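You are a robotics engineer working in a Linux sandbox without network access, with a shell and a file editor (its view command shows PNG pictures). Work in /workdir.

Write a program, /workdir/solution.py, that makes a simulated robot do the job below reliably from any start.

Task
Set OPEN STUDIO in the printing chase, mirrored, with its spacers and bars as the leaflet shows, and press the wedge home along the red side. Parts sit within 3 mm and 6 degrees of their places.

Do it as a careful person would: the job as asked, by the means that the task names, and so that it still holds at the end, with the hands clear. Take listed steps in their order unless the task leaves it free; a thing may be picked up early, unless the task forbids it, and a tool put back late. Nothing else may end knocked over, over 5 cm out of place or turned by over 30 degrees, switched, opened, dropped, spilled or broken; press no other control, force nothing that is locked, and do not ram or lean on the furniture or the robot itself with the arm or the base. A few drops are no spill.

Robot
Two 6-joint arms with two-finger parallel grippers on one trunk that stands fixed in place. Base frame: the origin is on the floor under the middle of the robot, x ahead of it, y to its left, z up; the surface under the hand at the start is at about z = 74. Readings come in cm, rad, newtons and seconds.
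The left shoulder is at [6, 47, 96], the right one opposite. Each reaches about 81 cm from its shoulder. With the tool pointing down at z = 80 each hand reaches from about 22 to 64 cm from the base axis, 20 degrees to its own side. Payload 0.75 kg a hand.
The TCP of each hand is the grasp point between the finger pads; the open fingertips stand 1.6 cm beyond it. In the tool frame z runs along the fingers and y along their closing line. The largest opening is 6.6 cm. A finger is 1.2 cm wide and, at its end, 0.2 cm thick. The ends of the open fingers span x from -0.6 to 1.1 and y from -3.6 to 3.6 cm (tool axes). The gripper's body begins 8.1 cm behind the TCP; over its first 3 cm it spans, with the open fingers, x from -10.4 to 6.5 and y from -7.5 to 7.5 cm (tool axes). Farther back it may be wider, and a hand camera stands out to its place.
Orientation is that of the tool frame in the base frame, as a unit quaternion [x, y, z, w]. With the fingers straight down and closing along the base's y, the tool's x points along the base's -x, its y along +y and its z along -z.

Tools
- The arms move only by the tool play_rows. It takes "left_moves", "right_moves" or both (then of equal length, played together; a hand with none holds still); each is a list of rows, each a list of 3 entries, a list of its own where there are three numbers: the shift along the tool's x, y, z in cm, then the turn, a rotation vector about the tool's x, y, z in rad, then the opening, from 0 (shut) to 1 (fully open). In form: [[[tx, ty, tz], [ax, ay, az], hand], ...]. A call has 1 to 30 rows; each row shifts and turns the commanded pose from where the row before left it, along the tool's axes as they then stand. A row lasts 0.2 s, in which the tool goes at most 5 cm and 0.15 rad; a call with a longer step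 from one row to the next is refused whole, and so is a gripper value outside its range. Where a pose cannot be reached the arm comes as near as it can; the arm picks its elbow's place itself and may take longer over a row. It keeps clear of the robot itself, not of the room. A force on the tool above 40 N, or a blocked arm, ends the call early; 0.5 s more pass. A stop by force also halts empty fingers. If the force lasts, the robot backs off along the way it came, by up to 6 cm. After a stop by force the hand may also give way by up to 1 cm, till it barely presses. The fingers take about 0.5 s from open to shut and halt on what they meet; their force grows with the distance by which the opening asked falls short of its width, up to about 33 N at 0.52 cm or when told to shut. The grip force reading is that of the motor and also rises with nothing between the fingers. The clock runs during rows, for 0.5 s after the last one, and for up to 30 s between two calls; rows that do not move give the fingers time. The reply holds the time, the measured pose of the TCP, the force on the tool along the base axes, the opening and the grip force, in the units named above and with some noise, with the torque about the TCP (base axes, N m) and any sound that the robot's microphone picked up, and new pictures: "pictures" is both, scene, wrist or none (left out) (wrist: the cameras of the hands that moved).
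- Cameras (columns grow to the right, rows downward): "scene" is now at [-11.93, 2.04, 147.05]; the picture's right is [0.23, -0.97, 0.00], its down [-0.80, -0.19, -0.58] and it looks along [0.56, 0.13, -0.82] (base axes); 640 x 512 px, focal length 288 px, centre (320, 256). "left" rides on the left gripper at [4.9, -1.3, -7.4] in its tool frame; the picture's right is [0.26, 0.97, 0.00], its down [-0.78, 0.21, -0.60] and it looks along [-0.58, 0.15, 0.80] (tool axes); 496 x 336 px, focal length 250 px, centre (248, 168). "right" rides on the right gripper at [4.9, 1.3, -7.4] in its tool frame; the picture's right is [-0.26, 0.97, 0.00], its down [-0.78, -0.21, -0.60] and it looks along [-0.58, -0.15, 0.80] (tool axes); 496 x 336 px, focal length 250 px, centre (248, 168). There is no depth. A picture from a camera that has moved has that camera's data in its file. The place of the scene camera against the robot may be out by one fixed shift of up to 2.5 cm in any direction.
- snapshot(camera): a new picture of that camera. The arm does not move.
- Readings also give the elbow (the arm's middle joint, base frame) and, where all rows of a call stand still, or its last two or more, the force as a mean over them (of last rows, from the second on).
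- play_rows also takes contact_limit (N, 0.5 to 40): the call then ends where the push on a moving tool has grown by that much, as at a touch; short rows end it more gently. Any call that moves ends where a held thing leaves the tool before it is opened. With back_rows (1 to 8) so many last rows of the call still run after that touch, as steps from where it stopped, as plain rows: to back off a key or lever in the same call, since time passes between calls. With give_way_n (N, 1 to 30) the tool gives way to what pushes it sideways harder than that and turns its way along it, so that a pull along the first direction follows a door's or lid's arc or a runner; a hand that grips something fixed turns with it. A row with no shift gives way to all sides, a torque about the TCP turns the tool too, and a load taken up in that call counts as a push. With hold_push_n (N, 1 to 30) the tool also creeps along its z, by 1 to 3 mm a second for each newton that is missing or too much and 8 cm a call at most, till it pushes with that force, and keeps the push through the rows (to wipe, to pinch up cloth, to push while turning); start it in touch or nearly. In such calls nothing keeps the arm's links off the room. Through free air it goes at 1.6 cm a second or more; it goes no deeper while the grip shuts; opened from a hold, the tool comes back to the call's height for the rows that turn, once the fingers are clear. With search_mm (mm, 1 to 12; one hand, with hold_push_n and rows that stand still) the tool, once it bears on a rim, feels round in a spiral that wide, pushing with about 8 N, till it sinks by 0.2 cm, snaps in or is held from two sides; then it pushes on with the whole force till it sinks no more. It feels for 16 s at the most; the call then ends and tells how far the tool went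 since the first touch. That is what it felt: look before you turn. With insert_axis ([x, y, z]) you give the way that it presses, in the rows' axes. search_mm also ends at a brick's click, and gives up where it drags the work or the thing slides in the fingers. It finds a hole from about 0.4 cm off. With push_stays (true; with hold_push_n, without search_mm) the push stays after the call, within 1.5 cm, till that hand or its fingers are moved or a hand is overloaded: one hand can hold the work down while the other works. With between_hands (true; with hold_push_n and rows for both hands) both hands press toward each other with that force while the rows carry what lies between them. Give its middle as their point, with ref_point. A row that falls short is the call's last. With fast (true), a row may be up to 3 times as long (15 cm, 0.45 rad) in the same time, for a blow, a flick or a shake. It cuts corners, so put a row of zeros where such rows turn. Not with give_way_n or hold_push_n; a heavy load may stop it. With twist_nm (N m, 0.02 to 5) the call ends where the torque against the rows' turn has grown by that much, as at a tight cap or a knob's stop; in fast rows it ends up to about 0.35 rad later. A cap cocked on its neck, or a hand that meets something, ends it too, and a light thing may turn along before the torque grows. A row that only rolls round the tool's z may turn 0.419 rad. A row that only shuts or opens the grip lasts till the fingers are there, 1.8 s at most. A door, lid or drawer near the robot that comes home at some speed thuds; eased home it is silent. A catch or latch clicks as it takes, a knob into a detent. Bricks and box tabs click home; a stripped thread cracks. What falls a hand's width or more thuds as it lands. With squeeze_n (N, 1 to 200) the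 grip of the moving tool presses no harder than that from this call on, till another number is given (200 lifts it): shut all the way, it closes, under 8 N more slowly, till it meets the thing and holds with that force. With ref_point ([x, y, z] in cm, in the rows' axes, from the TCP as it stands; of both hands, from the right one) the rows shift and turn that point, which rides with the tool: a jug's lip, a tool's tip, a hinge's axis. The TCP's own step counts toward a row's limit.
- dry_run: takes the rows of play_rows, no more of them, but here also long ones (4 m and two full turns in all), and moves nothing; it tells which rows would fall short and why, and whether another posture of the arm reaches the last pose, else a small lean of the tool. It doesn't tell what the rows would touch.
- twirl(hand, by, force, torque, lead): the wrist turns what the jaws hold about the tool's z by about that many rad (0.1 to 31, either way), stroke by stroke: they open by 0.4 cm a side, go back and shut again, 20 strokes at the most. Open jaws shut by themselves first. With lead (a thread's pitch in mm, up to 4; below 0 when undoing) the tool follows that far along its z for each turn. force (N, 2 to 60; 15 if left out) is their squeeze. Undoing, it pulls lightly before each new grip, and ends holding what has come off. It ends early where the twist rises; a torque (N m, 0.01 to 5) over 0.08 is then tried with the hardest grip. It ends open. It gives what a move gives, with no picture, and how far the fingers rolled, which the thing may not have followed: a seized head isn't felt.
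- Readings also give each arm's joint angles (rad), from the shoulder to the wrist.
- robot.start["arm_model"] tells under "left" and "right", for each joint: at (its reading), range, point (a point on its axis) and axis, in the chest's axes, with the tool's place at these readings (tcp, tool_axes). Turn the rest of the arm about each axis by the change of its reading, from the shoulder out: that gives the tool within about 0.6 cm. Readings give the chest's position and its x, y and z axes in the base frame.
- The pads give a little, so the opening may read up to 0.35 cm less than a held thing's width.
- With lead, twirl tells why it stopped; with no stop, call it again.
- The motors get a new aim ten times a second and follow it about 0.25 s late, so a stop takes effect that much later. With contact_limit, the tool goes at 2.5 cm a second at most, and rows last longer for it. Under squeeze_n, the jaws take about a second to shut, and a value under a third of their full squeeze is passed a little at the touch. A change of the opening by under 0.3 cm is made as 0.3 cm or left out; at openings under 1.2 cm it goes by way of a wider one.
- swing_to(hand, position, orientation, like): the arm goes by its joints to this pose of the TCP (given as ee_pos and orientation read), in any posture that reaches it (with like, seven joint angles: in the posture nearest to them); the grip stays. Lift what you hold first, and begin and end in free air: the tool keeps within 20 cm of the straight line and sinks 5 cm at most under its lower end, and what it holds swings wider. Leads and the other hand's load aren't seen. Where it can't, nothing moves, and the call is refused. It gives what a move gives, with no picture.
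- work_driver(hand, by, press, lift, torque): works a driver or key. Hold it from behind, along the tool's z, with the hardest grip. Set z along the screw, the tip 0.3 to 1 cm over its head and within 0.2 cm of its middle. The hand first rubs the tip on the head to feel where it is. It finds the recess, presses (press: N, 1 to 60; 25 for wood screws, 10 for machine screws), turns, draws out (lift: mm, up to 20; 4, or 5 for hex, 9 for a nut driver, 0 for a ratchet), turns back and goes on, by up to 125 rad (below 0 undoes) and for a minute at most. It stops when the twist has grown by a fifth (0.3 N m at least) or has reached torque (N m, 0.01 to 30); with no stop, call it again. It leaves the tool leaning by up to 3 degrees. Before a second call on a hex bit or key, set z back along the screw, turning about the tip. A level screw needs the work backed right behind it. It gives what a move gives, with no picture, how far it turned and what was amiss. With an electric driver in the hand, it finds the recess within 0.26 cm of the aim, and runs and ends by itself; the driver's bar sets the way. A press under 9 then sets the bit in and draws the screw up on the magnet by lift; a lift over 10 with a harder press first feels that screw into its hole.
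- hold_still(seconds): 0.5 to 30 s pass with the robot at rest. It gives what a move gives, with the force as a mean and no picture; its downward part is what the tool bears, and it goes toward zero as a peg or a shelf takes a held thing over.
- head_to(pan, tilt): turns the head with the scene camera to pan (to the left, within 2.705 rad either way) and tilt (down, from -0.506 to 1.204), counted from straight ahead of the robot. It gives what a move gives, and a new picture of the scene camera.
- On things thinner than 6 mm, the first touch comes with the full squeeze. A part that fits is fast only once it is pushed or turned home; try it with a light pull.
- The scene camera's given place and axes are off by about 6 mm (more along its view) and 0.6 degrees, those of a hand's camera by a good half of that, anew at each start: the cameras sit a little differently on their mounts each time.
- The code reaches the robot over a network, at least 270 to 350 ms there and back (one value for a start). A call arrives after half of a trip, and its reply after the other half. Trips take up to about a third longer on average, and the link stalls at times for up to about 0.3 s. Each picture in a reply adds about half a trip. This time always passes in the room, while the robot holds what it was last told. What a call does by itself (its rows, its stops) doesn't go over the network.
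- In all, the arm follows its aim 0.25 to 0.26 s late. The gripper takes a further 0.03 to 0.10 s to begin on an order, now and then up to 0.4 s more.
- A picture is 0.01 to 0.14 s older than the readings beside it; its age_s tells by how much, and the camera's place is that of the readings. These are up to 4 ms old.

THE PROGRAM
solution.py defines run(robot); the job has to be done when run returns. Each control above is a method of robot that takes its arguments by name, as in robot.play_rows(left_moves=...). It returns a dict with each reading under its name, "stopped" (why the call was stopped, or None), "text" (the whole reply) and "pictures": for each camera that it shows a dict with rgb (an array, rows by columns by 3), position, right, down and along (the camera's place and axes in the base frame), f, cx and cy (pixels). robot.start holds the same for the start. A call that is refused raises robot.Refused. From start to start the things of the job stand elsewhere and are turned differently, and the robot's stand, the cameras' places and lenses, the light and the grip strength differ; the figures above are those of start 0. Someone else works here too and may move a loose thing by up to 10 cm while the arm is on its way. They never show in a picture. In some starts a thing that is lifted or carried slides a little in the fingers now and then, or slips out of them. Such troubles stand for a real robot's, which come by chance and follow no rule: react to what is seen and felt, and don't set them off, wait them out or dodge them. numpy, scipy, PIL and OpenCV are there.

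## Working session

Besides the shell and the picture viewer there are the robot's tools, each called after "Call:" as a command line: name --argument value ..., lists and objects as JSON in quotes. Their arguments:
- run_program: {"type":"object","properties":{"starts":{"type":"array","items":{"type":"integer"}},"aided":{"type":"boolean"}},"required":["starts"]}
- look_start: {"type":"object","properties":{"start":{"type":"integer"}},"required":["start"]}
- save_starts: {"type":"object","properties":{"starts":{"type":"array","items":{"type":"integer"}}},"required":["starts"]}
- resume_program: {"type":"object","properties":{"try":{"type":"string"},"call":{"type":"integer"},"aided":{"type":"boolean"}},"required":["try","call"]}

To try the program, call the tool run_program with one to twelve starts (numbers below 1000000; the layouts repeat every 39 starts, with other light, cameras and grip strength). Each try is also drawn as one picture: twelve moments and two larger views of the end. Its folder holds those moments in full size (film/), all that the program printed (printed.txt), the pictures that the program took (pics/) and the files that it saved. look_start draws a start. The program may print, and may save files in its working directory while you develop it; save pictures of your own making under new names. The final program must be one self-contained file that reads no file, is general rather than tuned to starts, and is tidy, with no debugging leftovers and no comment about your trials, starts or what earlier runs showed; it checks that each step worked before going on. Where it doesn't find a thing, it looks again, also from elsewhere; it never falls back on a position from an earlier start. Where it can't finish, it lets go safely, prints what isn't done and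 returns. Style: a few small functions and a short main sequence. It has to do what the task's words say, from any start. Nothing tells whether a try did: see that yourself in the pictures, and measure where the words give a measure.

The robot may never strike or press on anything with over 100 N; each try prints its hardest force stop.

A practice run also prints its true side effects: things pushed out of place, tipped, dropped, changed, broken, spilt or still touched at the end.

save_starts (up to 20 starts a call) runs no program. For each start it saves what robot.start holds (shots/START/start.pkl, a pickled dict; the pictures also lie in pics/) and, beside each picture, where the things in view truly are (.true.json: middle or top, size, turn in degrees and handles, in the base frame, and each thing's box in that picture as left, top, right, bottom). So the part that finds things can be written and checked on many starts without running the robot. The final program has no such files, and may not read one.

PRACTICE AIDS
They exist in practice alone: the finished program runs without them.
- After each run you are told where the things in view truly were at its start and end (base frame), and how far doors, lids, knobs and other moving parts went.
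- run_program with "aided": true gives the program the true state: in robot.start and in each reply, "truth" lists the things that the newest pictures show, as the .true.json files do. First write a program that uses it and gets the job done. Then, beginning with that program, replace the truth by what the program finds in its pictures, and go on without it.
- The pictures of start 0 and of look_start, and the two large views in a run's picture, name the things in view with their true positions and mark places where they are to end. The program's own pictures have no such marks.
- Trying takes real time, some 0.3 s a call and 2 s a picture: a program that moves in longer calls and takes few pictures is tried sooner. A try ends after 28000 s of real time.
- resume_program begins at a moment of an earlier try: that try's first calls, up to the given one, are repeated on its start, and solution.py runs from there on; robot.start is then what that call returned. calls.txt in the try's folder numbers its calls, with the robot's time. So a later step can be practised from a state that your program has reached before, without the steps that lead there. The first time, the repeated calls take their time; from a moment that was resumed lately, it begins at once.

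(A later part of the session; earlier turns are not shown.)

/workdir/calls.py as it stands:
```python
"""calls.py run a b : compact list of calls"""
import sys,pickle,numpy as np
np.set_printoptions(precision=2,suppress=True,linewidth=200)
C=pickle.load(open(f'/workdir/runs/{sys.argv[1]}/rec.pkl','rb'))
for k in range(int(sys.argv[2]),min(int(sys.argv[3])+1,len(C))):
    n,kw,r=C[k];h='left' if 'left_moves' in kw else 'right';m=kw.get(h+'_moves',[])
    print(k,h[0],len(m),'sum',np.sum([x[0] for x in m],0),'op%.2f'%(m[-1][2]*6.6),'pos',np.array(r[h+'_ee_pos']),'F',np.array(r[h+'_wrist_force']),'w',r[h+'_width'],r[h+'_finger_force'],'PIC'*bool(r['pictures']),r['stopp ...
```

Call:
run_program --starts '[35,36,4,5,8,9,10,11,12,13,15,16]' --aided true

```text
start 35: the program ran to its end; ended at 1489 s after 659 calls; force stops 0; side effects: none; picture: runs/042_start35/film.png
truly, at the start (base frame, cm): printing chase middle [52.6, 4.9, 74.8], turned -91.0 degrees; metal spacer middle [46.1, -7.7, 75.6], turned -31.0 degrees; letter o block middle [65.8, 27.0, 75.2], turned 86.0 degrees; letter p block middle [36.9, 17.5, 75.2], turned 71.0 degrees; letter e block middle [55.9, 20.5, 76.0], turned -90.0 degrees; letter n block middle [42.8, 32.3, 75.6], turned 105.0 degrees; metal spacer middle [48.9, -25.4, 74.8], turned -87.0 degrees; spacing bar middle [58.4, -15.7, 75.6], turned -90.0 degrees; letter s block middle [48.5, 31.7, 76.0], turned -90.0 degrees; letter t block middle [55.9, 16.8, 76.0], turned -90.0 degrees; letter u block middle [42.9, 19.7, 75.6], turned 77.0 degrees; letter d block middle [55.6, 42.0, 75.2], turned -4.0 degrees; letter i block middle [66.6, 33.3, 75.2], turned -55.0 degrees; letter o block middle [48.5, 20.5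, 76.0], turned -90.0 degrees; spacing bar middle [53.9, -12.5, 75.6], turned -84.0 degrees; locking wedge middle [39.8, -22.1, 74.7], turned 65.0 degrees
truly, at the end (base frame, cm): printing chase middle [52.0, 5.1, 74.8], turned -91.0 degrees; metal spacer middle [56.2, 11.0, 75.2], turned -91.0 degrees; letter o block middle [51.1, 10.5, 75.6], turned -91.0 degrees; letter p block middle [56.1, 3.9, 75.6], turned -91.0 degrees; letter e block middle [56.1, 6.1, 75.6], turned -91.0 degrees; letter n block middle [56.1, 8.6, 75.6], turned -91.0 degrees; metal spacer middle [56.0, -0.9, 75.2], turned -91.0 degrees; spacing bar middle [48.4, 5.2, 75.2], turned -91.0 degrees; letter s block middle [50.9, -0.6, 75.6], turned 89.0 degrees; letter t block middle [50.9, 1.6, 75.6], turned -91.0 degrees; letter u block middle [51.0, 4.0, 75.6], turned -91.0 degrees; letter d block middle [51.0, 6.6, 75.6], turned -91.0 degrees; letter i block middle [51.0, 8.5, 75.6], turned 89.0 degrees; letter o block middle [56.0, 1.3, 75.6], turned 89.0 degrees; spacing bar middle [53.5, 5.1, 75.2], turned -91.0 degrees; locking wedge middle [46.9, 5.2, 75.8], turned -91.0 degrees
 429 !trouble the I does not sit in the fingers as it should
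calls 660 pics 110 real 2133s cpu 85s clock 1489

start 36: the program ran to its end; ended at 1686 s after 745 calls; force stops 0; side effects: none; picture: runs/042_start36/film.png
truly, at the start (base frame, cm): printing chase middle [57.2, 4.0, 74.8], turned -90.0 degrees; metal spacer middle [50.5, -10.3, 75.6], turned 15.0 degrees; letter o block middle [66.4, 30.5, 75.6], turned -57.0 degrees; letter p block middle [41.8, 15.4, 75.2], turned 86.0 degrees; letter e block middle [73.1, 30.4, 75.2], turned -49.0 degrees; letter n block middle [44.3, 41.1, 75.2], turned 43.0 degrees; metal spacer middle [45.8, -17.5, 74.8], turned -55.0 degrees; spacing bar middle [63.4, -15.7, 75.6], turned -90.0 degrees; letter s block middle [37.9, 23.6, 75.2], turned -107.0 degrees; letter t block middle [60.9, 16.8, 76.0], turned -90.0 degrees; letter u block middle [53.5, 24.2, 76.0], turned -90.0 degrees; letter d block middle [63.8, 38.5, 75.6], turned 74.0 degrees; letter i block middle [58.4, 21.5, 76.0], turned 156.0 degrees; letter o block middle [53.5, 20.5, 76.0], turned -90.0 degrees; spacing bar middle [59.3, -15.7, 75.6], turned -90.0 degrees; locking wedge middle [55.3, -15.7, 76.1], turned -90.0 degrees
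truly, at the end (base frame, cm): printing chase middle [56.8, 3.8, 74.8], turned -90.0 degrees; metal spacer middle [60.8, 9.7, 75.2], turned -90.0 degrees; letter o block middle [55.7, 9.2, 75.6], turned -90.0 degrees; letter p block middle [60.9, 2.7, 75.6], turned -90.0 degrees; letter e block middle [60.9, 4.9, 75.6], turned -90.0 degrees; letter n block middle [60.9, 7.4, 75.6], turned -90.0 degrees; metal spacer middle [60.9, -2.2, 75.2], turned -90.0 degrees; spacing bar middle [53.2, 3.8, 75.2], turned -90.0 degrees; letter s block middle [55.8, -2.0, 75.6], turned 90.0 degrees; letter t block middle [55.8, 0.3, 75.6], turned -90.0 degrees; letter u block middle [55.8, 2.7, 75.6], turned -90.0 degrees; letter d block middle [55.8, 5.2, 75.6], turned -90.0 degrees; letter i block middle [55.8, 7.2, 75.6], turned 90.0 degrees; letter o block middle [60.9, 0.1, 75.6], turned -90.0 degrees; spacing bar middle [58.3, 3.7, 75.2], turned -90.0 degrees; locking wedge middle [51.7, 3.8, 75.8], turned -90.0 degrees
 607 !cut short stopped in row 13 (right hand): the held thing left the tool; the commanded pose is now the me
 607 !trouble the right arm was stopped: stopped in row 13 (right hand): the held thing left the tool; the com
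 607 !dropped bar#18 (61.49,-19.81,79.06 y78.7 t8.6)
 609 !resync [ 0.01 -0.02 -0.   -0.   -0.01 -0.  ]
 709 !cut short stopped in row 4 (left hand): the arm was blocked (hand on something outside); the commanded p
 713 !resync [ 0.01 -0.03 -0.01 -0.01  0.    0.  ]
calls 746 pics 118 real 2295s cpu 88s clock 1686

start 4: the program ran to its end; ended at 1346 s after 591 calls; force stops 0; side effects: none; picture: runs/042_start4/film.png
truly, at the start (base frame, cm): printing chase middle [52.2, 4.1, 74.8], turned -88.0 degrees; metal spacer middle [46.2, -11.7, 75.6], turned 0.0 degrees; letter o block middle [55.9, 27.0, 76.0], turned -90.0 degrees; letter p block middle [39.2, 18.0, 75.2], turned -73.0 degrees; letter e block middle [65.9, 30.3, 75.2], turned 17.0 degrees; letter n block middle [34.2, 36.9, 75.2], turned -30.0 degrees; metal spacer middle [43.9, -20.6, 75.4], turned -149.0 degrees; spacing bar middle [58.4, -15.7, 75.6], turned -90.0 degrees; letter s block middle [48.5, 31.7, 76.0], turned -90.0 degrees; letter t block middle [55.9, 16.9, 76.0], turned -90.0 degrees; letter u block middle [45.3, 22.3, 76.0], turned 37.0 degrees; letter d block middle [55.1, 36.7, 76.0], turned 159.0 degrees; letter i block middle [50.5, 17.3, 76.0], turned 174.0 degrees; letter o block middle [43.6, 28.6, 75.6], turned -90.0 degrees; spacing bar middle [54.3, -15.7, 75.6], turned -90.0 degrees; locking wedge middle [50.0, -19.7, 75.5], turned 88.0 degrees
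truly, at the end (base frame, cm): printing chase middle [51.7, 4.6, 74.8], turned -88.0 degrees; metal spacer middle [55.6, 10.7, 75.2], turned 92.0 degrees; letter o block middle [50.5, 10.0, 75.6], turned 92.0 degrees; letter p block middle [55.8, 3.6, 75.6], turned -88.0 degrees; letter e block middle [55.7, 5.8, 75.6], turned -88.0 degrees; letter n block middle [55.7, 8.3, 75.6], turned 92.0 degrees; metal spacer middle [56.0, -1.2, 75.2], turned 92.0 degrees; spacing bar middle [48.1, 4.5, 75.2], turned -88.0 degrees; letter s block middle [50.9, -1.2, 75.6], turned -88.0 degrees; letter t block middle [50.8, 1.1, 75.6], turned -88.0 degrees; letter u block middle [50.7, 3.5, 75.6], turned -88.0 degrees; letter d block middle [50.6, 6.0, 75.6], turned -88.0 degrees; letter i block middle [50.6, 8.0, 75.6], turned -88.0 degrees; letter o block middle [55.9, 1.1, 75.6], turned 92.0 degrees; spacing bar middle [53.2, 4.6, 75.2], turned -88.0 degrees; locking wedge middle [46.6, 4.4, 75.8], turned 92.0 degrees
 500 !trouble the wedge has its foot on the other side
calls 592 pics 109 real 1999s cpu 89s clock 1345

start 5: the program ran to its end; ended at 1492 s after 658 calls; force stops 0; side effects: none; picture: runs/042_start5/film.png
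truly, at the start (base frame, cm): printing chase middle [52.2, 4.0, 74.8], turned -90.0 degrees; metal spacer middle [45.7, -9.4, 75.6], turned 95.0 degrees; letter o block middle [67.1, 32.9, 75.2], turned 34.0 degrees; letter p block middle [40.4, 18.5, 75.2], turned 119.0 degrees; letter e block middle [55.9, 20.5, 76.0], turned -90.0 degrees; letter n block middle [40.3, 40.3, 75.2], turned 89.0 degrees; metal spacer middle [45.3, -23.6, 75.6], turned 18.0 degrees; spacing bar middle [65.4, -22.7, 75.3], turned -26.0 degrees; letter s block middle [33.9, 19.0, 75.2], turned -61.0 degrees; letter t block middle [55.9, 16.8, 76.0], turned -90.0 degrees; letter u block middle [48.5, 24.2, 76.0], turned -90.0 degrees; letter d block middle [55.1, 38.2, 75.7], turned 58.0 degrees; letter i block middle [55.9, 26.3, 76.0], turned -54.0 degrees; letter o block middle [48.5, 20.5, 76.0], turned -90.0 degrees; spacing bar middle [54.3, -15.7, 75.6], turned -90.0 degrees; locking wedge middle [50.3, -15.7, 76.1], turned -90.0 degrees
truly, at the end (base frame, cm): printing chase middle [51.5, 4.5, 74.8], turned -90.0 degrees; metal spacer middle [55.5, 10.5, 75.2], turned -90.0 degrees; letter o block middle [50.4, 9.9, 75.6], turned -90.0 degrees; letter p block middle [55.5, 3.4, 75.6], turned -90.0 degrees; letter e block middle [55.5, 5.7, 75.6], turned -90.0 degrees; letter n block middle [55.5, 8.1, 75.6], turned -90.0 degrees; metal spacer middle [55.5, -1.5, 75.2], turned -90.0 degrees; spacing bar middle [47.9, 4.5, 75.2], turned 90.0 degrees; letter s block middle [50.4, -1.3, 75.6], turned 90.0 degrees; letter t block middle [50.4, 1.0, 75.6], turned -90.0 degrees; letter u block middle [50.4, 3.4, 75.6], turned -90.0 degrees; letter d block middle [50.4, 5.9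, 75.6], turned -90.0 degrees; letter i block middle [50.4, 7.9, 75.6], turned 90.0 degrees; letter o block middle [55.5, 0.8, 75.6], turned -90.0 degrees; spacing bar middle [53.0, 4.5, 75.2], turned -90.0 degrees; locking wedge middle [46.3, 4.5, 75.8], turned -90.0 degrees
 281 !earlier spacer#20 0 [-0.24 -0.1   0.84  0.    0.38  0.  ]
calls 659 pics 113 real 2157s cpu 98s clock 1492

start 8: the program ran to its end; ended at 2021 s after 846 calls; force stops 0; side effects: none; picture: runs/042_start8/film.png
truly, at the start (base frame, cm): printing chase middle [42.1, -6.0, 74.8], turned -93.0 degrees; metal spacer middle [35.4, -19.3, 75.6], turned 74.0 degrees; letter o block middle [45.9, 17.0, 76.0], turned -90.0 degrees; letter p block middle [31.4, 6.6, 75.2], turned 149.0 degrees; letter e block middle [45.5, 9.1, 76.0], turned 163.0 degrees; letter n block middle [33.6, 27.7, 75.6], turned -128.0 degrees; metal spacer middle [29.7, -22.8, 74.8], turned -135.0 degrees; spacing bar middle [48.4, -25.7, 75.6], turned -90.0 degrees; letter s block middle [38.5, 21.7, 76.0], turned -90.0 degrees; letter t block middle [56.6, 20.1, 75.2], turned 117.0 degrees; letter u block middle [38.5, 10.9, 76.0], turned -63.0 degrees; letter d block middle [41.5, 33.9, 75.2], turned 104.0 degrees; letter i block middle [45.9, 13.6, 76.0], turned -90.0 degrees; letter o block middle [22.0, 14.2, 75.2], turned 160.0 degrees; spacing bar middle [44.3, -25.7, 75.6], turned -90.0 degrees; locking wedge middle [40.3, -25.7, 76.1], turned -90.0 degrees
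truly, at the end (base frame, cm): printing chase middle [42.5, -6.4, 74.8], turned -95.0 degrees; metal spacer middle [46.0, -12.7, 75.2], turned -95.0 degrees; letter o block middle [46.2, -10.5, 75.6], turned 85.0 degrees; letter p block middle [46.4, -7.9, 75.6], turned -95.0 degrees; letter e block middle [46.6, -5.7, 75.6], turned -95.0 degrees; letter n block middle [46.8, -3.3, 75.6], turned -95.0 degrees; metal spacer middle [47.0, -0.9, 75.2], turned 85.0 degrees; spacing bar middle [38.9, -6.1, 75.2], turned -95.0 degrees; letter s block middle [41.0, -12.1, 75.6], turned 85.0 degrees; letter t block middle [41.1, -9.8, 75.6], turned -95.0 degrees; letter u block middle [41.4, -7.4, 75.6], turned -95.0 degrees; letter d block middle [41.6, -4.9, 75.6], turned -95.0 degrees; letter i block middle [41.7, -3.0, 75.6], turned -95.0 degrees; letter o block middle [41.9, -1.0, 75.6], turned -95.0 degrees; spacing bar middle [44.0, -6.6, 75.2], turned 85.0 degrees; locking wedge middle [37.4, -6.0, 75.8], turned 85.0 degrees
 259 !trouble the E is not where it was
 442 !trouble the left hand has met something
calls 847 pics 158 real 2603s cpu 150s clock 2020

start 9: the program ran to its end; ended at 1551 s after 678 calls; force stops 0; side effects: none; picture: runs/042_start9/film.png
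truly, at the start (base frame, cm): printing chase middle [57.2, 4.0, 74.8], turned -90.0 degrees; metal spacer middle [51.2, -11.7, 75.6], turned 0.0 degrees; letter o block middle [60.9, 27.0, 76.0], turned -90.0 degrees; letter p block middle [45.5, 14.7, 75.2], turned 101.0 degrees; letter e block middle [71.9, 31.3, 75.2], turned -29.0 degrees; letter n block middle [63.2, 38.8, 75.6], turned 5.0 degrees; metal spacer middle [47.6, -18.1, 74.9], turned 17.0 degrees; spacing bar middle [63.4, -15.7, 75.6], turned -90.0 degrees; letter s block middle [43.6, 26.2, 75.2], turned 15.0 degrees; letter t block middle [58.8, 17.5, 76.0], turned 75.0 degrees; letter u block middle [47.1, 20.7, 75.2], turned -176.0 degrees; letter d block middle [58.3, 40.2, 75.2], turned -179.0 degrees; letter i block middle [58.2, 22.4, 76.0], turned -153.0 degrees; letter o block middle [53.5, 20.5, 76.0], turned -90.0 degrees; spacing bar middle [59.3, -15.7, 75.6], turned -90.0 degrees; locking wedge middle [44.6, -18.5, 74.7], turned 87.0 degrees
truly, at the end (base frame, cm): printing chase middle [56.6, 4.1, 74.8], turned -90.0 degrees; metal spacer middle [60.7, -1.8, 75.2], turned 90.0 degrees; letter o block middle [55.6, 9.5, 75.6], turned 90.0 degrees; letter p block middle [60.7, 3.0, 75.6], turned -90.0 degrees; letter e block middle [60.7, 5.3, 75.6], turned -90.0 degrees; letter n block middle [60.7, 7.7, 75.6], turned -90.0 degrees; metal spacer middle [60.7, 10.1, 75.2], turned 90.0 degrees; spacing bar middle [53.0, 4.1, 75.2], turned -90.0 degrees; letter s block middle [55.6, -1.6, 75.6], turned 90.0 degrees; letter t block middle [55.6, 0.6, 75.6], turned -90.0 degrees; letter u block middle [55.6, 3.0, 75.6], turned -90.0 degrees; letter d block middle [55.6, 5.6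, 75.6], turned -90.0 degrees; letter i block middle [55.6, 7.5, 75.6], turned 90.0 degrees; letter o block middle [60.7, 0.5, 75.6], turned -90.0 degrees; spacing bar middle [58.1, 4.1, 75.2], turned -90.0 degrees; locking wedge middle [51.5, 4.1, 75.8], turned -90.0 degrees
calls 679 pics 110 real 2228s cpu 90s clock 1551

start 10: the program ran to its end; ended at 1546 s after 683 calls; force stops 0; side effects: none; picture: runs/042_start10/film.png
truly, at the start (base frame, cm): printing chase middle [52.2, 13.8, 74.8], turned -89.0 degrees; metal spacer middle [45.9, 1.4, 75.6], turned -19.0 degrees; letter o block middle [65.5, 38.6, 75.2], turned -111.0 degrees; letter p block middle [38.4, 23.5, 75.2], turned -75.0 degrees; letter e block middle [55.9, 30.5, 76.0], turned -90.0 degrees; letter n block middle [39.9, 54.5, 75.2], turned 52.0 degrees; metal spacer middle [45.0, -13.3, 75.6], turned -56.0 degrees; spacing bar middle [58.4, -5.7, 75.6], turned -90.0 degrees; letter s block middle [34.8, 33.9, 75.2], turned 174.0 degrees; letter t block middle [55.9, 26.8, 76.0], turned -90.0 degrees; letter u block middle [48.5, 34.2, 76.0], turned -90.0 degrees; letter d block middle [33.5, 45.2, 75.2], turned -14.0 degrees; letter i block middle [57.8, 35.9, 76.0], turned 80.0 degrees; letter o block middle [48.5, 30.5, 76.0], turned -90.0 degrees; spacing bar middle [54.3, -5.7, 75.6], turned -90.0 degrees; locking wedge middle [50.3, -5.7, 76.1], turned -90.0 degrees
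truly, at the end (base frame, cm): printing chase middle [51.5, 14.0, 74.8], turned -89.0 degrees; metal spacer middle [55.7, 8.1, 75.2], turned -89.0 degrees; letter o block middle [50.4, 19.4, 75.6], turned 91.0 degrees; letter p block middle [55.6, 13.0, 75.6], turned -89.0 degrees; letter e block middle [55.6, 15.2, 75.6], turned -89.0 degrees; letter n block middle [55.5, 17.7, 75.6], turned -89.0 degrees; metal spacer middle [55.5, 20.1, 75.2], turned 91.0 degrees; spacing bar middle [47.9, 14.0, 75.2], turned 91.0 degrees; letter s block middle [50.6, 8.3, 75.6], turned -89.0 degrees; letter t block middle [50.5, 10.5, 75.6], turned -89.0 degrees; letter u block middle [50.5, 12.9, 75.6], turned -89.0 degrees; letter d block middle [50.5, 15.5, 75.6], turned -89.0 degrees; letter i block middle [50.4, 17.4, 75.6], turned -89.0 degrees; letter o block middle [55.6, 10.4, 75.6], turned 91.0 degrees; spacing bar middle [53.0, 14.0, 75.2], turned -89.0 degrees; locking wedge middle [46.4, 14.0, 75.8], turned -89.0 degrees
calls 684 pics 112 real 2200s cpu 85s clock 1546

start 11: the program ran to its end; ended at 1526 s after 686 calls; force stops 0; side effects: none; picture: runs/042_start11/film.png
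truly, at the start (base frame, cm): printing chase middle [57.2, 4.0, 74.8], turned -90.0 degrees; metal spacer middle [50.1, -7.5, 75.6], turned -83.0 degrees; letter o block middle [60.9, 27.0, 76.0], turned -90.0 degrees; letter p block middle [42.7, 17.0, 75.2], turned 11.0 degrees; letter e block middle [60.9, 20.5, 76.0], turned -90.0 degrees; letter n block middle [63.5, 44.4, 75.2], turned -44.0 degrees; metal spacer middle [48.1, -15.0, 75.3], turned 46.0 degrees; spacing bar middle [63.4, -15.7, 75.6], turned -90.0 degrees; letter s block middle [44.5, 26.2, 75.2], turned -105.0 degrees; letter t block middle [71.1, 30.9, 75.2], turned -51.0 degrees; letter u block middle [47.8, 20.0, 75.5], turned -74.0 degrees; letter d block middle [45.2, 41.4, 75.2], turned -93.0 degrees; letter i block middle [60.9, 23.6, 76.0], turned -90.0 degrees; letter o block middle [53.5, 20.5, 76.0], turned -90.0 degrees; spacing bar middle [59.3, -15.7, 75.6], turned -90.0 degrees; locking wedge middle [55.3, -15.7, 76.1], turned -90.0 degrees
truly, at the end (base frame, cm): printing chase middle [56.5, 4.4, 74.8], turned -89.0 degrees; metal spacer middle [60.5, 10.4, 75.2], turned -89.0 degrees; letter o block middle [55.4, 9.8, 75.6], turned 91.0 degrees; letter p block middle [60.6, 3.3, 75.6], turned -89.0 degrees; letter e block middle [60.6, 5.6, 75.6], turned -89.0 degrees; letter n block middle [60.6, 8.0, 75.6], turned -89.0 degrees; metal spacer middle [60.7, -1.5, 75.2], turned 91.0 degrees; spacing bar middle [52.9, 4.4, 75.2], turned -89.0 degrees; letter s block middle [55.5, -1.3, 75.6], turned 91.0 degrees; letter t block middle [55.5, 0.9, 75.6], turned -89.0 degrees; letter u block middle [55.5, 3.3, 75.6], turned -89.0 degrees; letter d block middle [55.5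, 5.9, 75.6], turned -89.0 degrees; letter i block middle [55.5, 7.8, 75.6], turned -89.0 degrees; letter o block middle [60.6, 0.8, 75.6], turned -89.0 degrees; spacing bar middle [58.0, 4.4, 75.2], turned -89.0 degrees; locking wedge middle [51.4, 4.3, 75.8], turned -89.0 degrees
 260 !cut short stopped in row 5 (right hand): the held thing left the tool; the commanded pose is now the mea
 260 !trouble the right arm was stopped: stopped in row 5 (right hand): the held thing left the tool; the comm
 260 !dropped spacer#20 (50.65,-7.97,79.13 y97.0 t3.3)
 262 !resync [-0.   -0.02 -0.    0.   -0.   -0.  ]
calls 687 pics 114 real 2116s cpu 84s clock 1526

start 12: the program ran to its end; ended at 1381 s after 650 calls; force stops 0; side effects: none; picture: runs/042_start12/film.png
truly, at the start (base frame, cm): printing chase middle [52.0, 3.4, 74.8], turned -89.0 degrees; metal spacer middle [45.2, -9.3, 75.6], turned -107.0 degrees; letter o block middle [64.9, 28.7, 75.2], turned 123.0 degrees; letter p block middle [38.3, 18.3, 75.2], turned -88.0 degrees; letter e block middle [55.9, 20.5, 76.0], turned -90.0 degrees; letter n block middle [36.7, 39.7, 75.2], turned 112.0 degrees; metal spacer middle [49.4, -26.4, 74.9], turned 98.0 degrees; spacing bar middle [58.4, -15.7, 75.6], turned -90.0 degrees; letter s block middle [38.4, 32.2, 75.2], turned -112.0 degrees; letter t block middle [55.9, 16.8, 76.0], turned -90.0 degrees; letter u block middle [50.9, 19.7, 76.0], turned 166.0 degrees; letter d block middle [55.5, 42.6, 75.2], turned 124.0 degrees; letter i block middle [66.7, 33.1, 75.2], turned -84.0 degrees; letter o block middle [42.4, 24.8, 75.2], turned -177.0 degrees; spacing bar middle [54.3, -15.7, 75.6], turned -90.0 degrees; locking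 wedge middle [50.3, -15.7, 76.1], turned -90.0 degrees
truly, at the end (base frame, cm): printing chase middle [51.5, 3.7, 74.8], turned -89.0 degrees; metal spacer middle [55.7, -2.1, 75.2], turned -89.0 degrees; letter o block middle [50.3, 9.1, 75.6], turned 91.0 degrees; letter p block middle [55.6, 2.7, 75.6], turned -89.0 degrees; letter e block middle [55.6, 4.9, 75.6], turned -89.0 degrees; letter n block middle [55.5, 7.4, 75.6], turned -89.0 degrees; metal spacer middle [55.4, 9.8, 75.2], turned 91.0 degrees; spacing bar middle [47.9, 3.7, 75.2], turned -89.0 degrees; letter s block middle [50.6, -2.0, 75.6], turned 91.0 degrees; letter t block middle [50.6, 0.3, 75.6], turned -89.0 degrees; letter u block middle [50.5, 2.6, 75.6], turned -89.0 degrees; letter d block middle [50.4, 5.2, 75.6], turned -89.0 degrees; letter i block middle [50.4, 7.1, 75.6], turned 91.0 degrees; letter o block middle [55.7, 0.1, 75.6], turned -89.0 degrees; spacing bar middle [53.0, 3.8, 75.2], turned -89.0 degrees; locking wedge middle [46.4, 3.6, 75.8], turned -89.0 degrees
calls 651 pics 107 real 2024s cpu 83s clock 1381

start 13: the program ran to its end; ended at 1246 s after 550 calls; force stops 0; side effects: none; picture: runs/042_start13/film.png
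truly, at the start (base frame, cm): printing chase middle [52.2, 4.0, 74.8], turned -90.0 degrees; metal spacer middle [46.2, -11.7, 75.6], turned 0.0 degrees; letter o block middle [55.9, 27.0, 76.0], turned -90.0 degrees; letter p block middle [50.8, 15.4, 76.0], turned 77.0 degrees; letter e block middle [55.8, 21.7, 76.0], turned 127.0 degrees; letter n block middle [55.6, 43.1, 75.2], turned -122.0 degrees; metal spacer middle [46.2, -19.7, 75.6], turned 0.0 degrees; spacing bar middle [58.4, -15.7, 75.6], turned -90.0 degrees; letter s block middle [33.7, 27.9, 75.2], turned -31.0 degrees; letter t block middle [55.9, 16.8, 76.0], turned -90.0 degrees; letter u block middle [42.8, 23.2, 75.5], turned -99.0 degrees; letter d block middle [49.3, 43.0, 75.2], turned 88.0 degrees; letter i block middle [64.4, 30.2, 75.2], turned 138.0 degrees; letter o block middle [48.5, 20.5, 76.0], turned -90.0 degrees; spacing bar middle [54.3, -15.7, 75.6], turned -90.0 degrees; locking wedge middle [50.3, -15.7, 76.1], turned -90.0 degrees
truly, at the end (base frame, cm): printing chase middle [51.8, 3.9, 74.8], turned -90.0 degrees; metal spacer middle [55.8, 9.9, 75.2], turned 91.0 degrees; letter o block middle [50.7, 9.3, 75.6], turned 90.0 degrees; letter p block middle [55.9, 2.8, 75.6], turned -90.0 degrees; letter e block middle [55.9, 5.1, 75.6], turned -90.0 degrees; letter n block middle [55.8, 7.5, 75.6], turned 90.0 degrees; metal spacer middle [55.9, -2.1, 75.2], turned 90.0 degrees; spacing bar middle [48.2, 3.9, 75.2], turned -90.0 degrees; letter s block middle [50.8, -1.8, 75.6], turned 90.0 degrees; letter t block middle [50.8, 0.4, 75.6], turned -90.0 degrees; letter u block middle [50.8, 2.8, 75.6], turned -90.0 degrees; letter d block middle [50.8, 5.4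, 75.6], turned -90.0 degrees; letter i block middle [50.7, 7.3, 75.6], turned 90.0 degrees; letter o block middle [55.9, 0.2, 75.6], turned 91.0 degrees; spacing bar middle [53.3, 3.9, 75.2], turned -90.0 degrees; locking wedge middle [46.7, 3.9, 75.8], turned -90.0 degrees
calls 551 pics 94 real 1877s cpu 75s clock 1246

start 15: the program ran to its end; ended at 1380 s after 623 calls; force stops 0; side effects: none; picture: runs/042_start15/film.png
truly, at the start (base frame, cm): printing chase middle [52.2, -1.0, 74.8], turned -90.0 degrees; metal spacer middle [46.2, -16.7, 75.6], turned 0.0 degrees; letter o block middle [55.9, 22.0, 76.0], turned -90.0 degrees; letter p block middle [36.1, 3.7, 75.2], turned -87.0 degrees; letter e block middle [64.7, 26.6, 75.2], turned -54.0 degrees; letter n block middle [46.2, 34.3, 75.5], turned 61.0 degrees; metal spacer middle [41.2, -29.7, 74.8], turned 107.0 degrees; spacing bar middle [58.4, -20.7, 75.6], turned -90.0 degrees; letter s block middle [36.9, 18.7, 75.2], turned 4.0 degrees; letter t block middle [51.9, 11.9, 76.0], turned -107.0 degrees; letter u block middle [42.1, 23.6, 75.2], turned -172.0 degrees; letter d block middle [58.6, 31.3, 76.0], turned 48.0 degrees; letter i block middle [55.7, 17.1, 76.0], turned 26.0 degrees; letter o block middle [42.3, 17.0, 75.2], turned -115.0 degrees; spacing bar middle [54.3, -20.7, 75.6], turned -90.0 degrees; locking wedge middle [50.3, -20.7, 76.1], turned -90.0 degrees
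truly, at the end (base frame, cm): printing chase middle [51.8, -1.1, 74.8], turned -90.0 degrees; metal spacer middle [55.8, -7.1, 75.2], turned -90.0 degrees; letter o block middle [55.9, -4.8, 75.6], turned -90.0 degrees; letter p block middle [55.9, -2.3, 75.6], turned -90.0 degrees; letter e block middle [55.9, 0.0, 75.6], turned -90.0 degrees; letter n block middle [55.9, 2.4, 75.6], turned -90.0 degrees; metal spacer middle [55.9, 4.8, 75.2], turned -90.0 degrees; spacing bar middle [48.2, -1.1, 75.2], turned -90.0 degrees; letter s block middle [50.7, -6.9, 75.6], turned 90.0 degrees; letter t block middle [50.8, -4.6, 75.6], turned -90.0 degrees; letter u block middle [50.8, -2.2, 75.6], turned -90.0 degrees; letter d block middle [50.8, 0.3, 75.6], turned -90.0 degrees; letter i block middle [50.8, 2.3, 75.6], turned -90.0 degrees; letter o block middle [50.8, 4.3, 75.6], turned 90.0 degrees; spacing bar middle [53.3, -1.2, 75.2], turned -90.0 degrees; locking wedge middle [46.7, -1.1, 75.8], turned 90.0 degrees
calls 624 pics 105 real 1976s cpu 88s clock 1380

start 16: the program ran to its end; ended at 1727 s after 743 calls; force stops 1, the hardest at 40 N; side effects: none; picture: runs/042_start16/film.png
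truly, at the start (base frame, cm): printing chase middle [57.3, 7.7, 74.8], turned -91.0 degrees; metal spacer middle [47.3, -5.7, 74.9], turned 166.0 degrees; letter o block middle [60.9, 32.0, 76.0], turned -90.0 degrees; letter p block middle [43.2, 18.6, 75.2], turned 180.0 degrees; letter e block middle [60.9, 25.5, 76.0], turned -90.0 degrees; letter n block middle [50.0, 37.6, 76.0], turned 177.0 degrees; metal spacer middle [56.6, -14.4, 75.6], turned 150.0 degrees; spacing bar middle [63.4, -10.7, 75.6], turned -90.0 degrees; letter s block middle [41.5, 31.5, 75.2], turned 3.0 degrees; letter t block middle [58.1, 21.6, 76.0], turned 92.0 degrees; letter u block middle [47.7, 25.7, 75.5], turned 36.0 degrees; letter d block middle [42.6, 44.9, 75.2], turned 136.0 degrees; letter i block middle [70.6, 34.8, 75.2], turned 12.0 degrees; letter o block middle [53.5, 25.5, 76.0], turned -90.0 degrees; spacing bar middle [63.2, -21.7, 74.8], turned 174.0 degrees; locking wedge middle [44.5, -19.7, 74.7], turned -113.0 degrees
truly, at the end (base frame, cm): printing chase middle [56.4, 7.0, 74.8], turned -91.0 degrees; metal spacer middle [60.6, 12.9, 75.2], turned -91.0 degrees; letter o block middle [55.5, 12.5, 75.6], turned 89.0 degrees; letter p block middle [60.4, 5.8, 75.6], turned -91.0 degrees; letter e block middle [60.5, 8.0, 75.6], turned -91.0 degrees; letter n block middle [60.5, 10.5, 75.6], turned 89.0 degrees; metal spacer middle [60.3, 1.0, 75.2], turned -91.0 degrees; spacing bar middle [52.8, 7.1, 75.2], turned -91.0 degrees; letter s block middle [55.2, 1.3, 75.6], turned -91.0 degrees; letter t block middle [55.3, 3.6, 75.6], turned -91.0 degrees; letter u block middle [55.3, 6.0, 75.6], turned -91.0 degrees; letter d block middle [55.4,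 8.5, 75.6], turned -91.0 degrees; letter i block middle [55.4, 10.5, 75.6], turned 89.0 degrees; letter o block middle [60.3, 3.2, 75.6], turned -91.0 degrees; spacing bar middle [57.9, 6.9, 75.2], turned -91.0 degrees; locking wedge middle [51.2, 7.1, 75.8], turned -91.0 degrees
 373 !trouble the S is not where it was
 485 !trouble the left hand has met something
 532 !cut short stopped in row 1 (left hand): the force on the tool passed its limit at 40 N (the readings are
 536 !resync [-0.01 -0.01 -0.02 -0.01  0.01  0.01]
 654 !trouble the wedge does not sit in the fingers as it should
 706 !cut short stopped in row 4 (left hand): the arm was blocked (hand on something outside); the commanded p
 710 !resync [-0.   -0.01 -0.03  0.    0.01 -0.01]
calls 744 pics 128 real 2502s cpu 101s clock 1727
```

```bash
cd /workdir && ls runs/042_start16 && grep '!' runs/042_start16/log.txt | awk '$1>=470 && $1<=560 || $1>=640' | cut -c1-210; grep -E "^ 5(2[0-9]|3[0-6]) " runs/042_start16/log.txt | grep -v -E "track|absorb" | cut -c1-200; grep '!' runs/042_start36/log.txt | awk '$1>=690' | cut -c1-210
```

```text
calls.txt
checks.pkl
film
film.png
log.txt
pics
printed.txt
rec.pkl
snaps.pkl
solution.py
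 475 !examine D#9 0.79 0.79 [ 0.02  0.01  0.12  0.   -0.02  0.  ]
 475 !set D#9 left 1.35 [-0.26 -0.19  0.07  0.    0.   -0.  ] True true(-0.2,-0.2,0.1 y0 t0) ch[40.6, 7.6]-90
 475 !stage I#13 (71.92,33.42,75.14 y10.9 t0.0) left 5.16 (60.76,45.04,75.25 y100.9 t0.0)
 485 !trouble the left hand has met something
 485 !stage I#13 (71.92,33.43,75.14 y11.0 t0.1) left 5.19 (60.76,45.04,75.25 y101.0 t0.0)
 532 !cut short stopped in row 1 (left hand): the force on the tool passed its limit at 40 N (the readings are from after the stop); the commanded pose is now the measured one []
 536 !resync [-0.01 -0.01 -0.02 -0.01  0.01  0.01]
 538 !examine I#13 0.85 0.84 [-0.03 -0.02  0.12 -0.02  0.01 -0.01]
 538 !set I#13 left 2.40 [-0.2  -0.65  0.07  0.    0.   -0.01] True true(-0.2,-0.6,0.1 y0 t0) ch[40.7, 7.5]-91
 654 !trouble the wedge does not sit in the fingers as it should
 682 !examine wedge#19 0.90 0.91 [-0.09  0.06  0.13  0.01  0.03 -0.  ]
 682 !set wedge#19 left 0.30 [-0.03 -0.19  0.07  0.   -0.    0.  ] True true(-0.0,-0.2,0.2 y0 t0) ch[40.8, 7.5]-91
 688 !heard snap
 688 !press 6 (0.22,-5.07,2.39 y179.6 t179.5) [-0.2, 0.8, 9.4]
 694 !examine wedge#19 0.90 0.89 [-0.03  0.09 -0.   -0.01  0.04 -0.  ]
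 694 !pressed [-0.06 -0.22  0.02 -0.    0.   -0.  ] True true(-0.0,-0.2,0.1 y-1 t0) ch[40.8, 7.5]-91
 696 !chase (41.69,6.45,74.82 y-92.4 t0.1) (57.76,6.54,74.79 y-91.8 t0.1)
 706 !cut short stopped in row 4 (left hand): the arm was blocked (hand on something outside); the commanded pose is now the measured one []
 710 !resync [-0.   -0.01 -0.03  0.    0.01 -0.01]
 712 !chase (43.33,6.42,74.80 y-94.3 t0.1) (57.76,6.54,74.79 y-91.8 t0.1)
 741 !chase (57.24,5.76,74.79 y-92.2 t0.1) (57.76,6.54,74.79 y-91.8 t0.1)
 520 take I#13 3.40 3.29 (0.40,0.07,1.99 y-179.6 t157.5)
 523 load I#13 [s0.88 n74 (39.80,10.63,78.08 y88.8 t0.5)] [-0.02  0.01  0.03 -0.    0.    0.  ]
 526 settled 0.08
 528 settled 0.10
 529 pushed (-3.48,-1.47,0.81 y-179.7 t0.2) [-5.4, 6.4, 2.2]
 530 pushed (-3.35,-1.37,0.67 y-179.9 t0.2) [-9.1, 10.5, 12.2]
 531 eased (-3.41,-1.29,0.74 y179.9 t0.2) [4.1, -4.9, -2.8]
 532 !cut short stopped in row 1 (left hand): the force on the tool passed its limit at 40 N (the readings are from after the stop); the commanded pose is now the measured one []
 536 !resync [-0.01 -0.01 -0.02 -0.01  0.01  0.01]
 691 !heard snap
 691 !press 6 (-0.11,-5.24,2.29 y180.0 t179.5) [-4.3, 7.7, 15.8]
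 697 !examine wedge#19 0.97 0.95 [-0.03  0.05  0.02 -0.02  0.05 -0.  ]
 697 !pressed [-0.04 -0.22  0.02 -0.    0.    0.  ] True true(-0.0,-0.2,0.1 y0 t0) ch[40.9, 4.2]-91
 699 !chase (42.41,4.13,74.82 y-90.6 t0.2) (58.41,3.96,74.79 y-90.2 t0.3)
 709 !cut short stopped in row 4 (left hand): the arm was blocked (hand on something outside); the commanded pose is now the measured one []
 713 !resync [ 0.01 -0.03 -0.01 -0.01  0.    0.  ]
 715 !chase (43.72,4.14,74.79 y-92.6 t0.3) (58.41,3.96,74.79 y-90.2 t0.3)
 743 !chase (58.29,3.78,74.79 y-89.6 t0.3) (58.41,3.96,74.79 y-90.2 t0.3)
```

View /workdir/runs/042_start16/film.png

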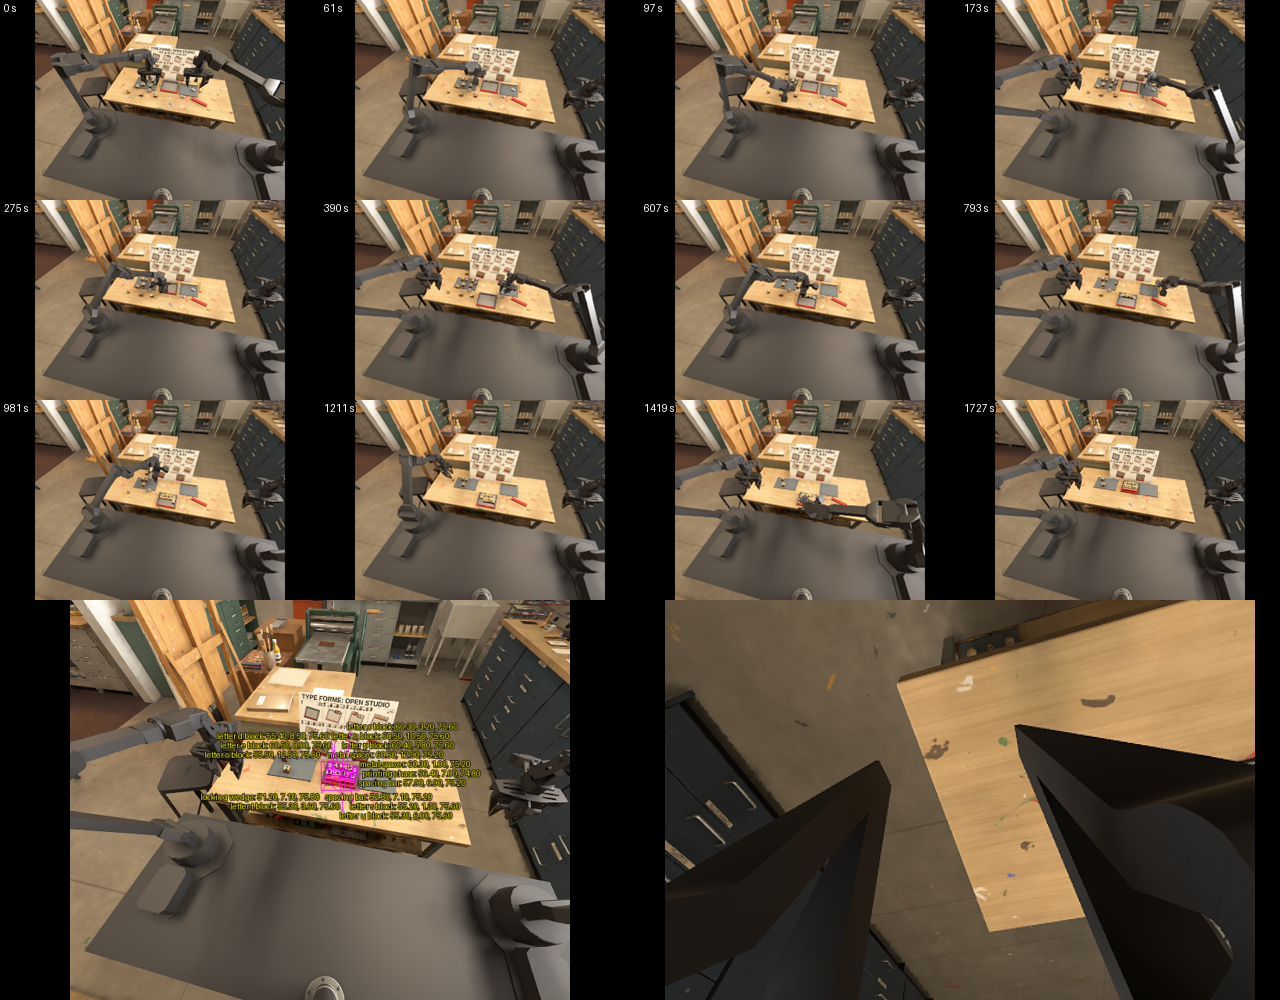

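```bash
cd /workdir && for s in 16 36; do awk '$1>=697 && $1<=743' runs/042_start$s/log.txt | grep -E "shove|settled|!" | cut -c1-130 | head -24; done; python3 calls.py 042_start16 700 707 | cut -c1-260; grep -l "blocked" runs/04*/log.txt
```

```text
 700 settled 0.03
 702 shove [1.37 0.16 0.  ] [0.86 0.1  0.32] [-8.8, 11.6, 10.9]
 703 shove [3.4  1.01 0.  ] [1.27 0.53 0.25] [-6.5, 6.4, 4.8]
 704 shove [6.94 2.06 0.  ] [2.21 0.66 0.25] [-20.9, 12.6, 15.4]
 705 shove [11.28  3.82  0.  ] [2.71 1.1  0.22] [-23.1, 8.3, 12.5]
 706 !cut short stopped in row 4 (left hand): the arm was blocked (hand on something outside); the commanded pose is now the measu
 706 shove [15.19  5.76  0.  ] [2.45 1.21 0.24] [1.5, -2.0, 0.1]
 710 !resync [-0.   -0.01 -0.03  0.    0.01 -0.01]
 712 !chase (43.33,6.42,74.80 y-94.3 t0.1) (57.76,6.54,74.79 y-91.8 t0.1)
 719 settled 0.06
 721 shove [1.45 0.26 0.  ] [0.9  0.16 0.17] [-10.4, 9.8, 14.3]
 722 shove [3.83 1.04 0.  ] [1.49 0.49 0.1 ] [-12.9, 11.0, 16.3]
 723 shove [6.87 2.16 0.  ] [1.9  0.7  0.14] [-20.0, 11.0, 16.3]
 724 shove [11.08  3.63  0.  ] [2.63 0.92 0.15] [-25.4, 12.2, 16.2]
 725 shove [10.63  2.86  0.  ] [-0.28 -0.48  0.17] [-14.7, 4.9, 9.2]
 726 shove [9.32 1.34 0.  ] [-0.81 -0.95  0.16] [-14.4, 5.8, 7.1]
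 727 shove [8.87 0.63 0.  ] [-0.28 -0.44  0.14] [-14.4, 6.4, 7.8]
 728 shove [ 8.73 -0.09  0.  ] [-0.09 -0.45  0.19] [-14.7, 7.1, 7.1]
 729 shove [ 8.91 -0.18  0.  ] [ 0.11 -0.06  0.2 ] [-12.4, 4.3, 5.0]
 730 shove [ 8.98 -0.53  0.  ] [ 0.04 -0.21  0.22] [-11.9, 3.8, 5.5]
 731 shove [ 9.34 -0.69  0.  ] [ 0.23 -0.1   0.16] [-15.8, 7.1, 5.2]
 732 shove [ 9.3  -0.98  0.  ] [-0.03 -0.18  0.17] [-14.1, 7.4, 4.5]
 733 shove [ 9.53 -1.16  0.  ] [ 0.15 -0.11  0.18] [-15.6, 7.3, 4.7]
 734 shove [ 9.91 -1.28  0.  ] [ 0.24 -0.08  0.2 ] [-15.8, 6.6, 4.8]
 697 !examine wedge#19 0.97 0.95 [-0.03  0.05  0.02 -0.02  0.05 -0.  ]
 697 !pressed [-0.04 -0.22  0.02 -0.    0.    0.  ] True true(-0.0,-0.2,0.1 y0 t0) ch[40.9, 4.2]-91
 699 !chase (42.41,4.13,74.82 y-90.6 t0.2) (58.41,3.96,74.79 y-90.2 t0.3)
 703 settled 0.05
 705 shove [1.25 0.17 0.  ] [0.78 0.11 0.1 ] [-10.2, 12.5, 13.3]
 706 shove [3.46 1.15 0.  ] [1.38 0.61 0.05] [-10.3, 8.2, 11.8]
 707 shove [6.64 2.42 0.  ] [1.99 0.79 0.11] [-18.4, 11.5, 13.9]
 708 shove [11.05  4.1   0.  ] [2.76 1.05 0.16] [-24.5, 10.9, 15.5]
 709 !cut short stopped in row 4 (left hand): the arm was blocked (hand on something outside); the commanded pose is now the measu
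 709 shove [15.1   5.92  0.  ] [2.53 1.14 0.13] [-0.4, 1.0, 2.0]
 713 !resync [ 0.01 -0.03 -0.01 -0.01  0.    0.  ]
 715 !chase (43.72,4.14,74.79 y-92.6 t0.3) (58.41,3.96,74.79 y-90.2 t0.3)
 721 settled 0.09
 723 shove [1.27 0.01 0.  ] [0.79 0.   0.18] [-10.5, 10.7, 13.0]
 724 shove [3.3  0.78 0.  ] [1.27 0.48 0.15] [-9.5, 7.6, 10.0]
 725 shove [6.28 1.8  0.  ] [1.86 0.64 0.19] [-16.9, 11.6, 13.7]
 726 shove [10.43  3.24  0.  ] [2.59 0.9  0.23] [-25.2, 14.0, 17.1]
 727 shove [8.23 0.77 0.  ] [-1.37 -1.54  0.24] [-12.9, 4.9, 8.7]
 728 shove [ 7.4  -0.49  0.  ] [-0.52 -0.78  0.23] [-12.1, 7.0, 5.7]
 729 shove [ 8.03 -1.28  0.  ] [ 0.4  -0.5   0.23] [-15.1, 10.5, 8.7]
 730 shove [ 8.64 -1.27  0.  ] [0.38 0.01 0.26] [-15.4, 7.4, 3.9]
 731 shove [ 8.89 -1.48  0.  ] [ 0.16 -0.13  0.18] [-15.4, 8.6, 3.1]
 732 shove [ 9.01 -1.78  0.  ] [ 0.08 -0.19  0.27] [-13.2, 7.6, 3.8]
 733 shove [10.14 -1.4   0.  ] [0.7  0.24 0.29] [-15.7, 8.2, 2.4]
700 l 2 sum [-0.67 -0.19 -0.57] op6.60 pos [32.43  7.23 77.98] F [-0.1  2.4  0.2] w 6.58 0.0    
701 l 4 sum [1.14 0.38 2.17] op6.60 pos [32.37  7.11 76.28] F [-0.3 -0.6  3.4] w 6.58 0.1    
702 l 4 sum [-0.8  -0.23  0.59] op6.60 pos [32.51  6.89 76.09] F [-8.8 11.6 10.9] w 6.47 0.1    
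703 l 4 sum [-1.26  0.34  0.54] op6.60 pos [33.04  6.51 76.07] F [-6.5  6.4  4.8] w 6.54 0.1    
704 l 4 sum [-1.45  0.69  0.71] op6.60 pos [33.12  6.41 76.06] F [-20.9  12.6  15.4] w 6.47 0.0    
705 l 4 sum [-1.9   0.86  0.85] op6.60 pos [33.6   5.98 76.1 ] F [-23.1   8.3  12.5] w 6.51 0.0    
706 l 4 sum [-2.14  1.29  1.04] op6.60 pos [34.8   5.94 76.05] F [ 1.5 -2.   0.1] w 6.58 0.0  stopped in row 4 (left hand): the arm was blocked (hand on something outside); the commanded pose is now the measured one  
707 l 2 sum [-1.5  -0.33 -0.64] op6.60 pos [34.82  5.81 76.18] F [-3.7  2.2 -2.2] w 6.58 0.1    
runs/040_start37/log.txt
runs/042_start16/log.txt
runs/042_start36/log.txt
```

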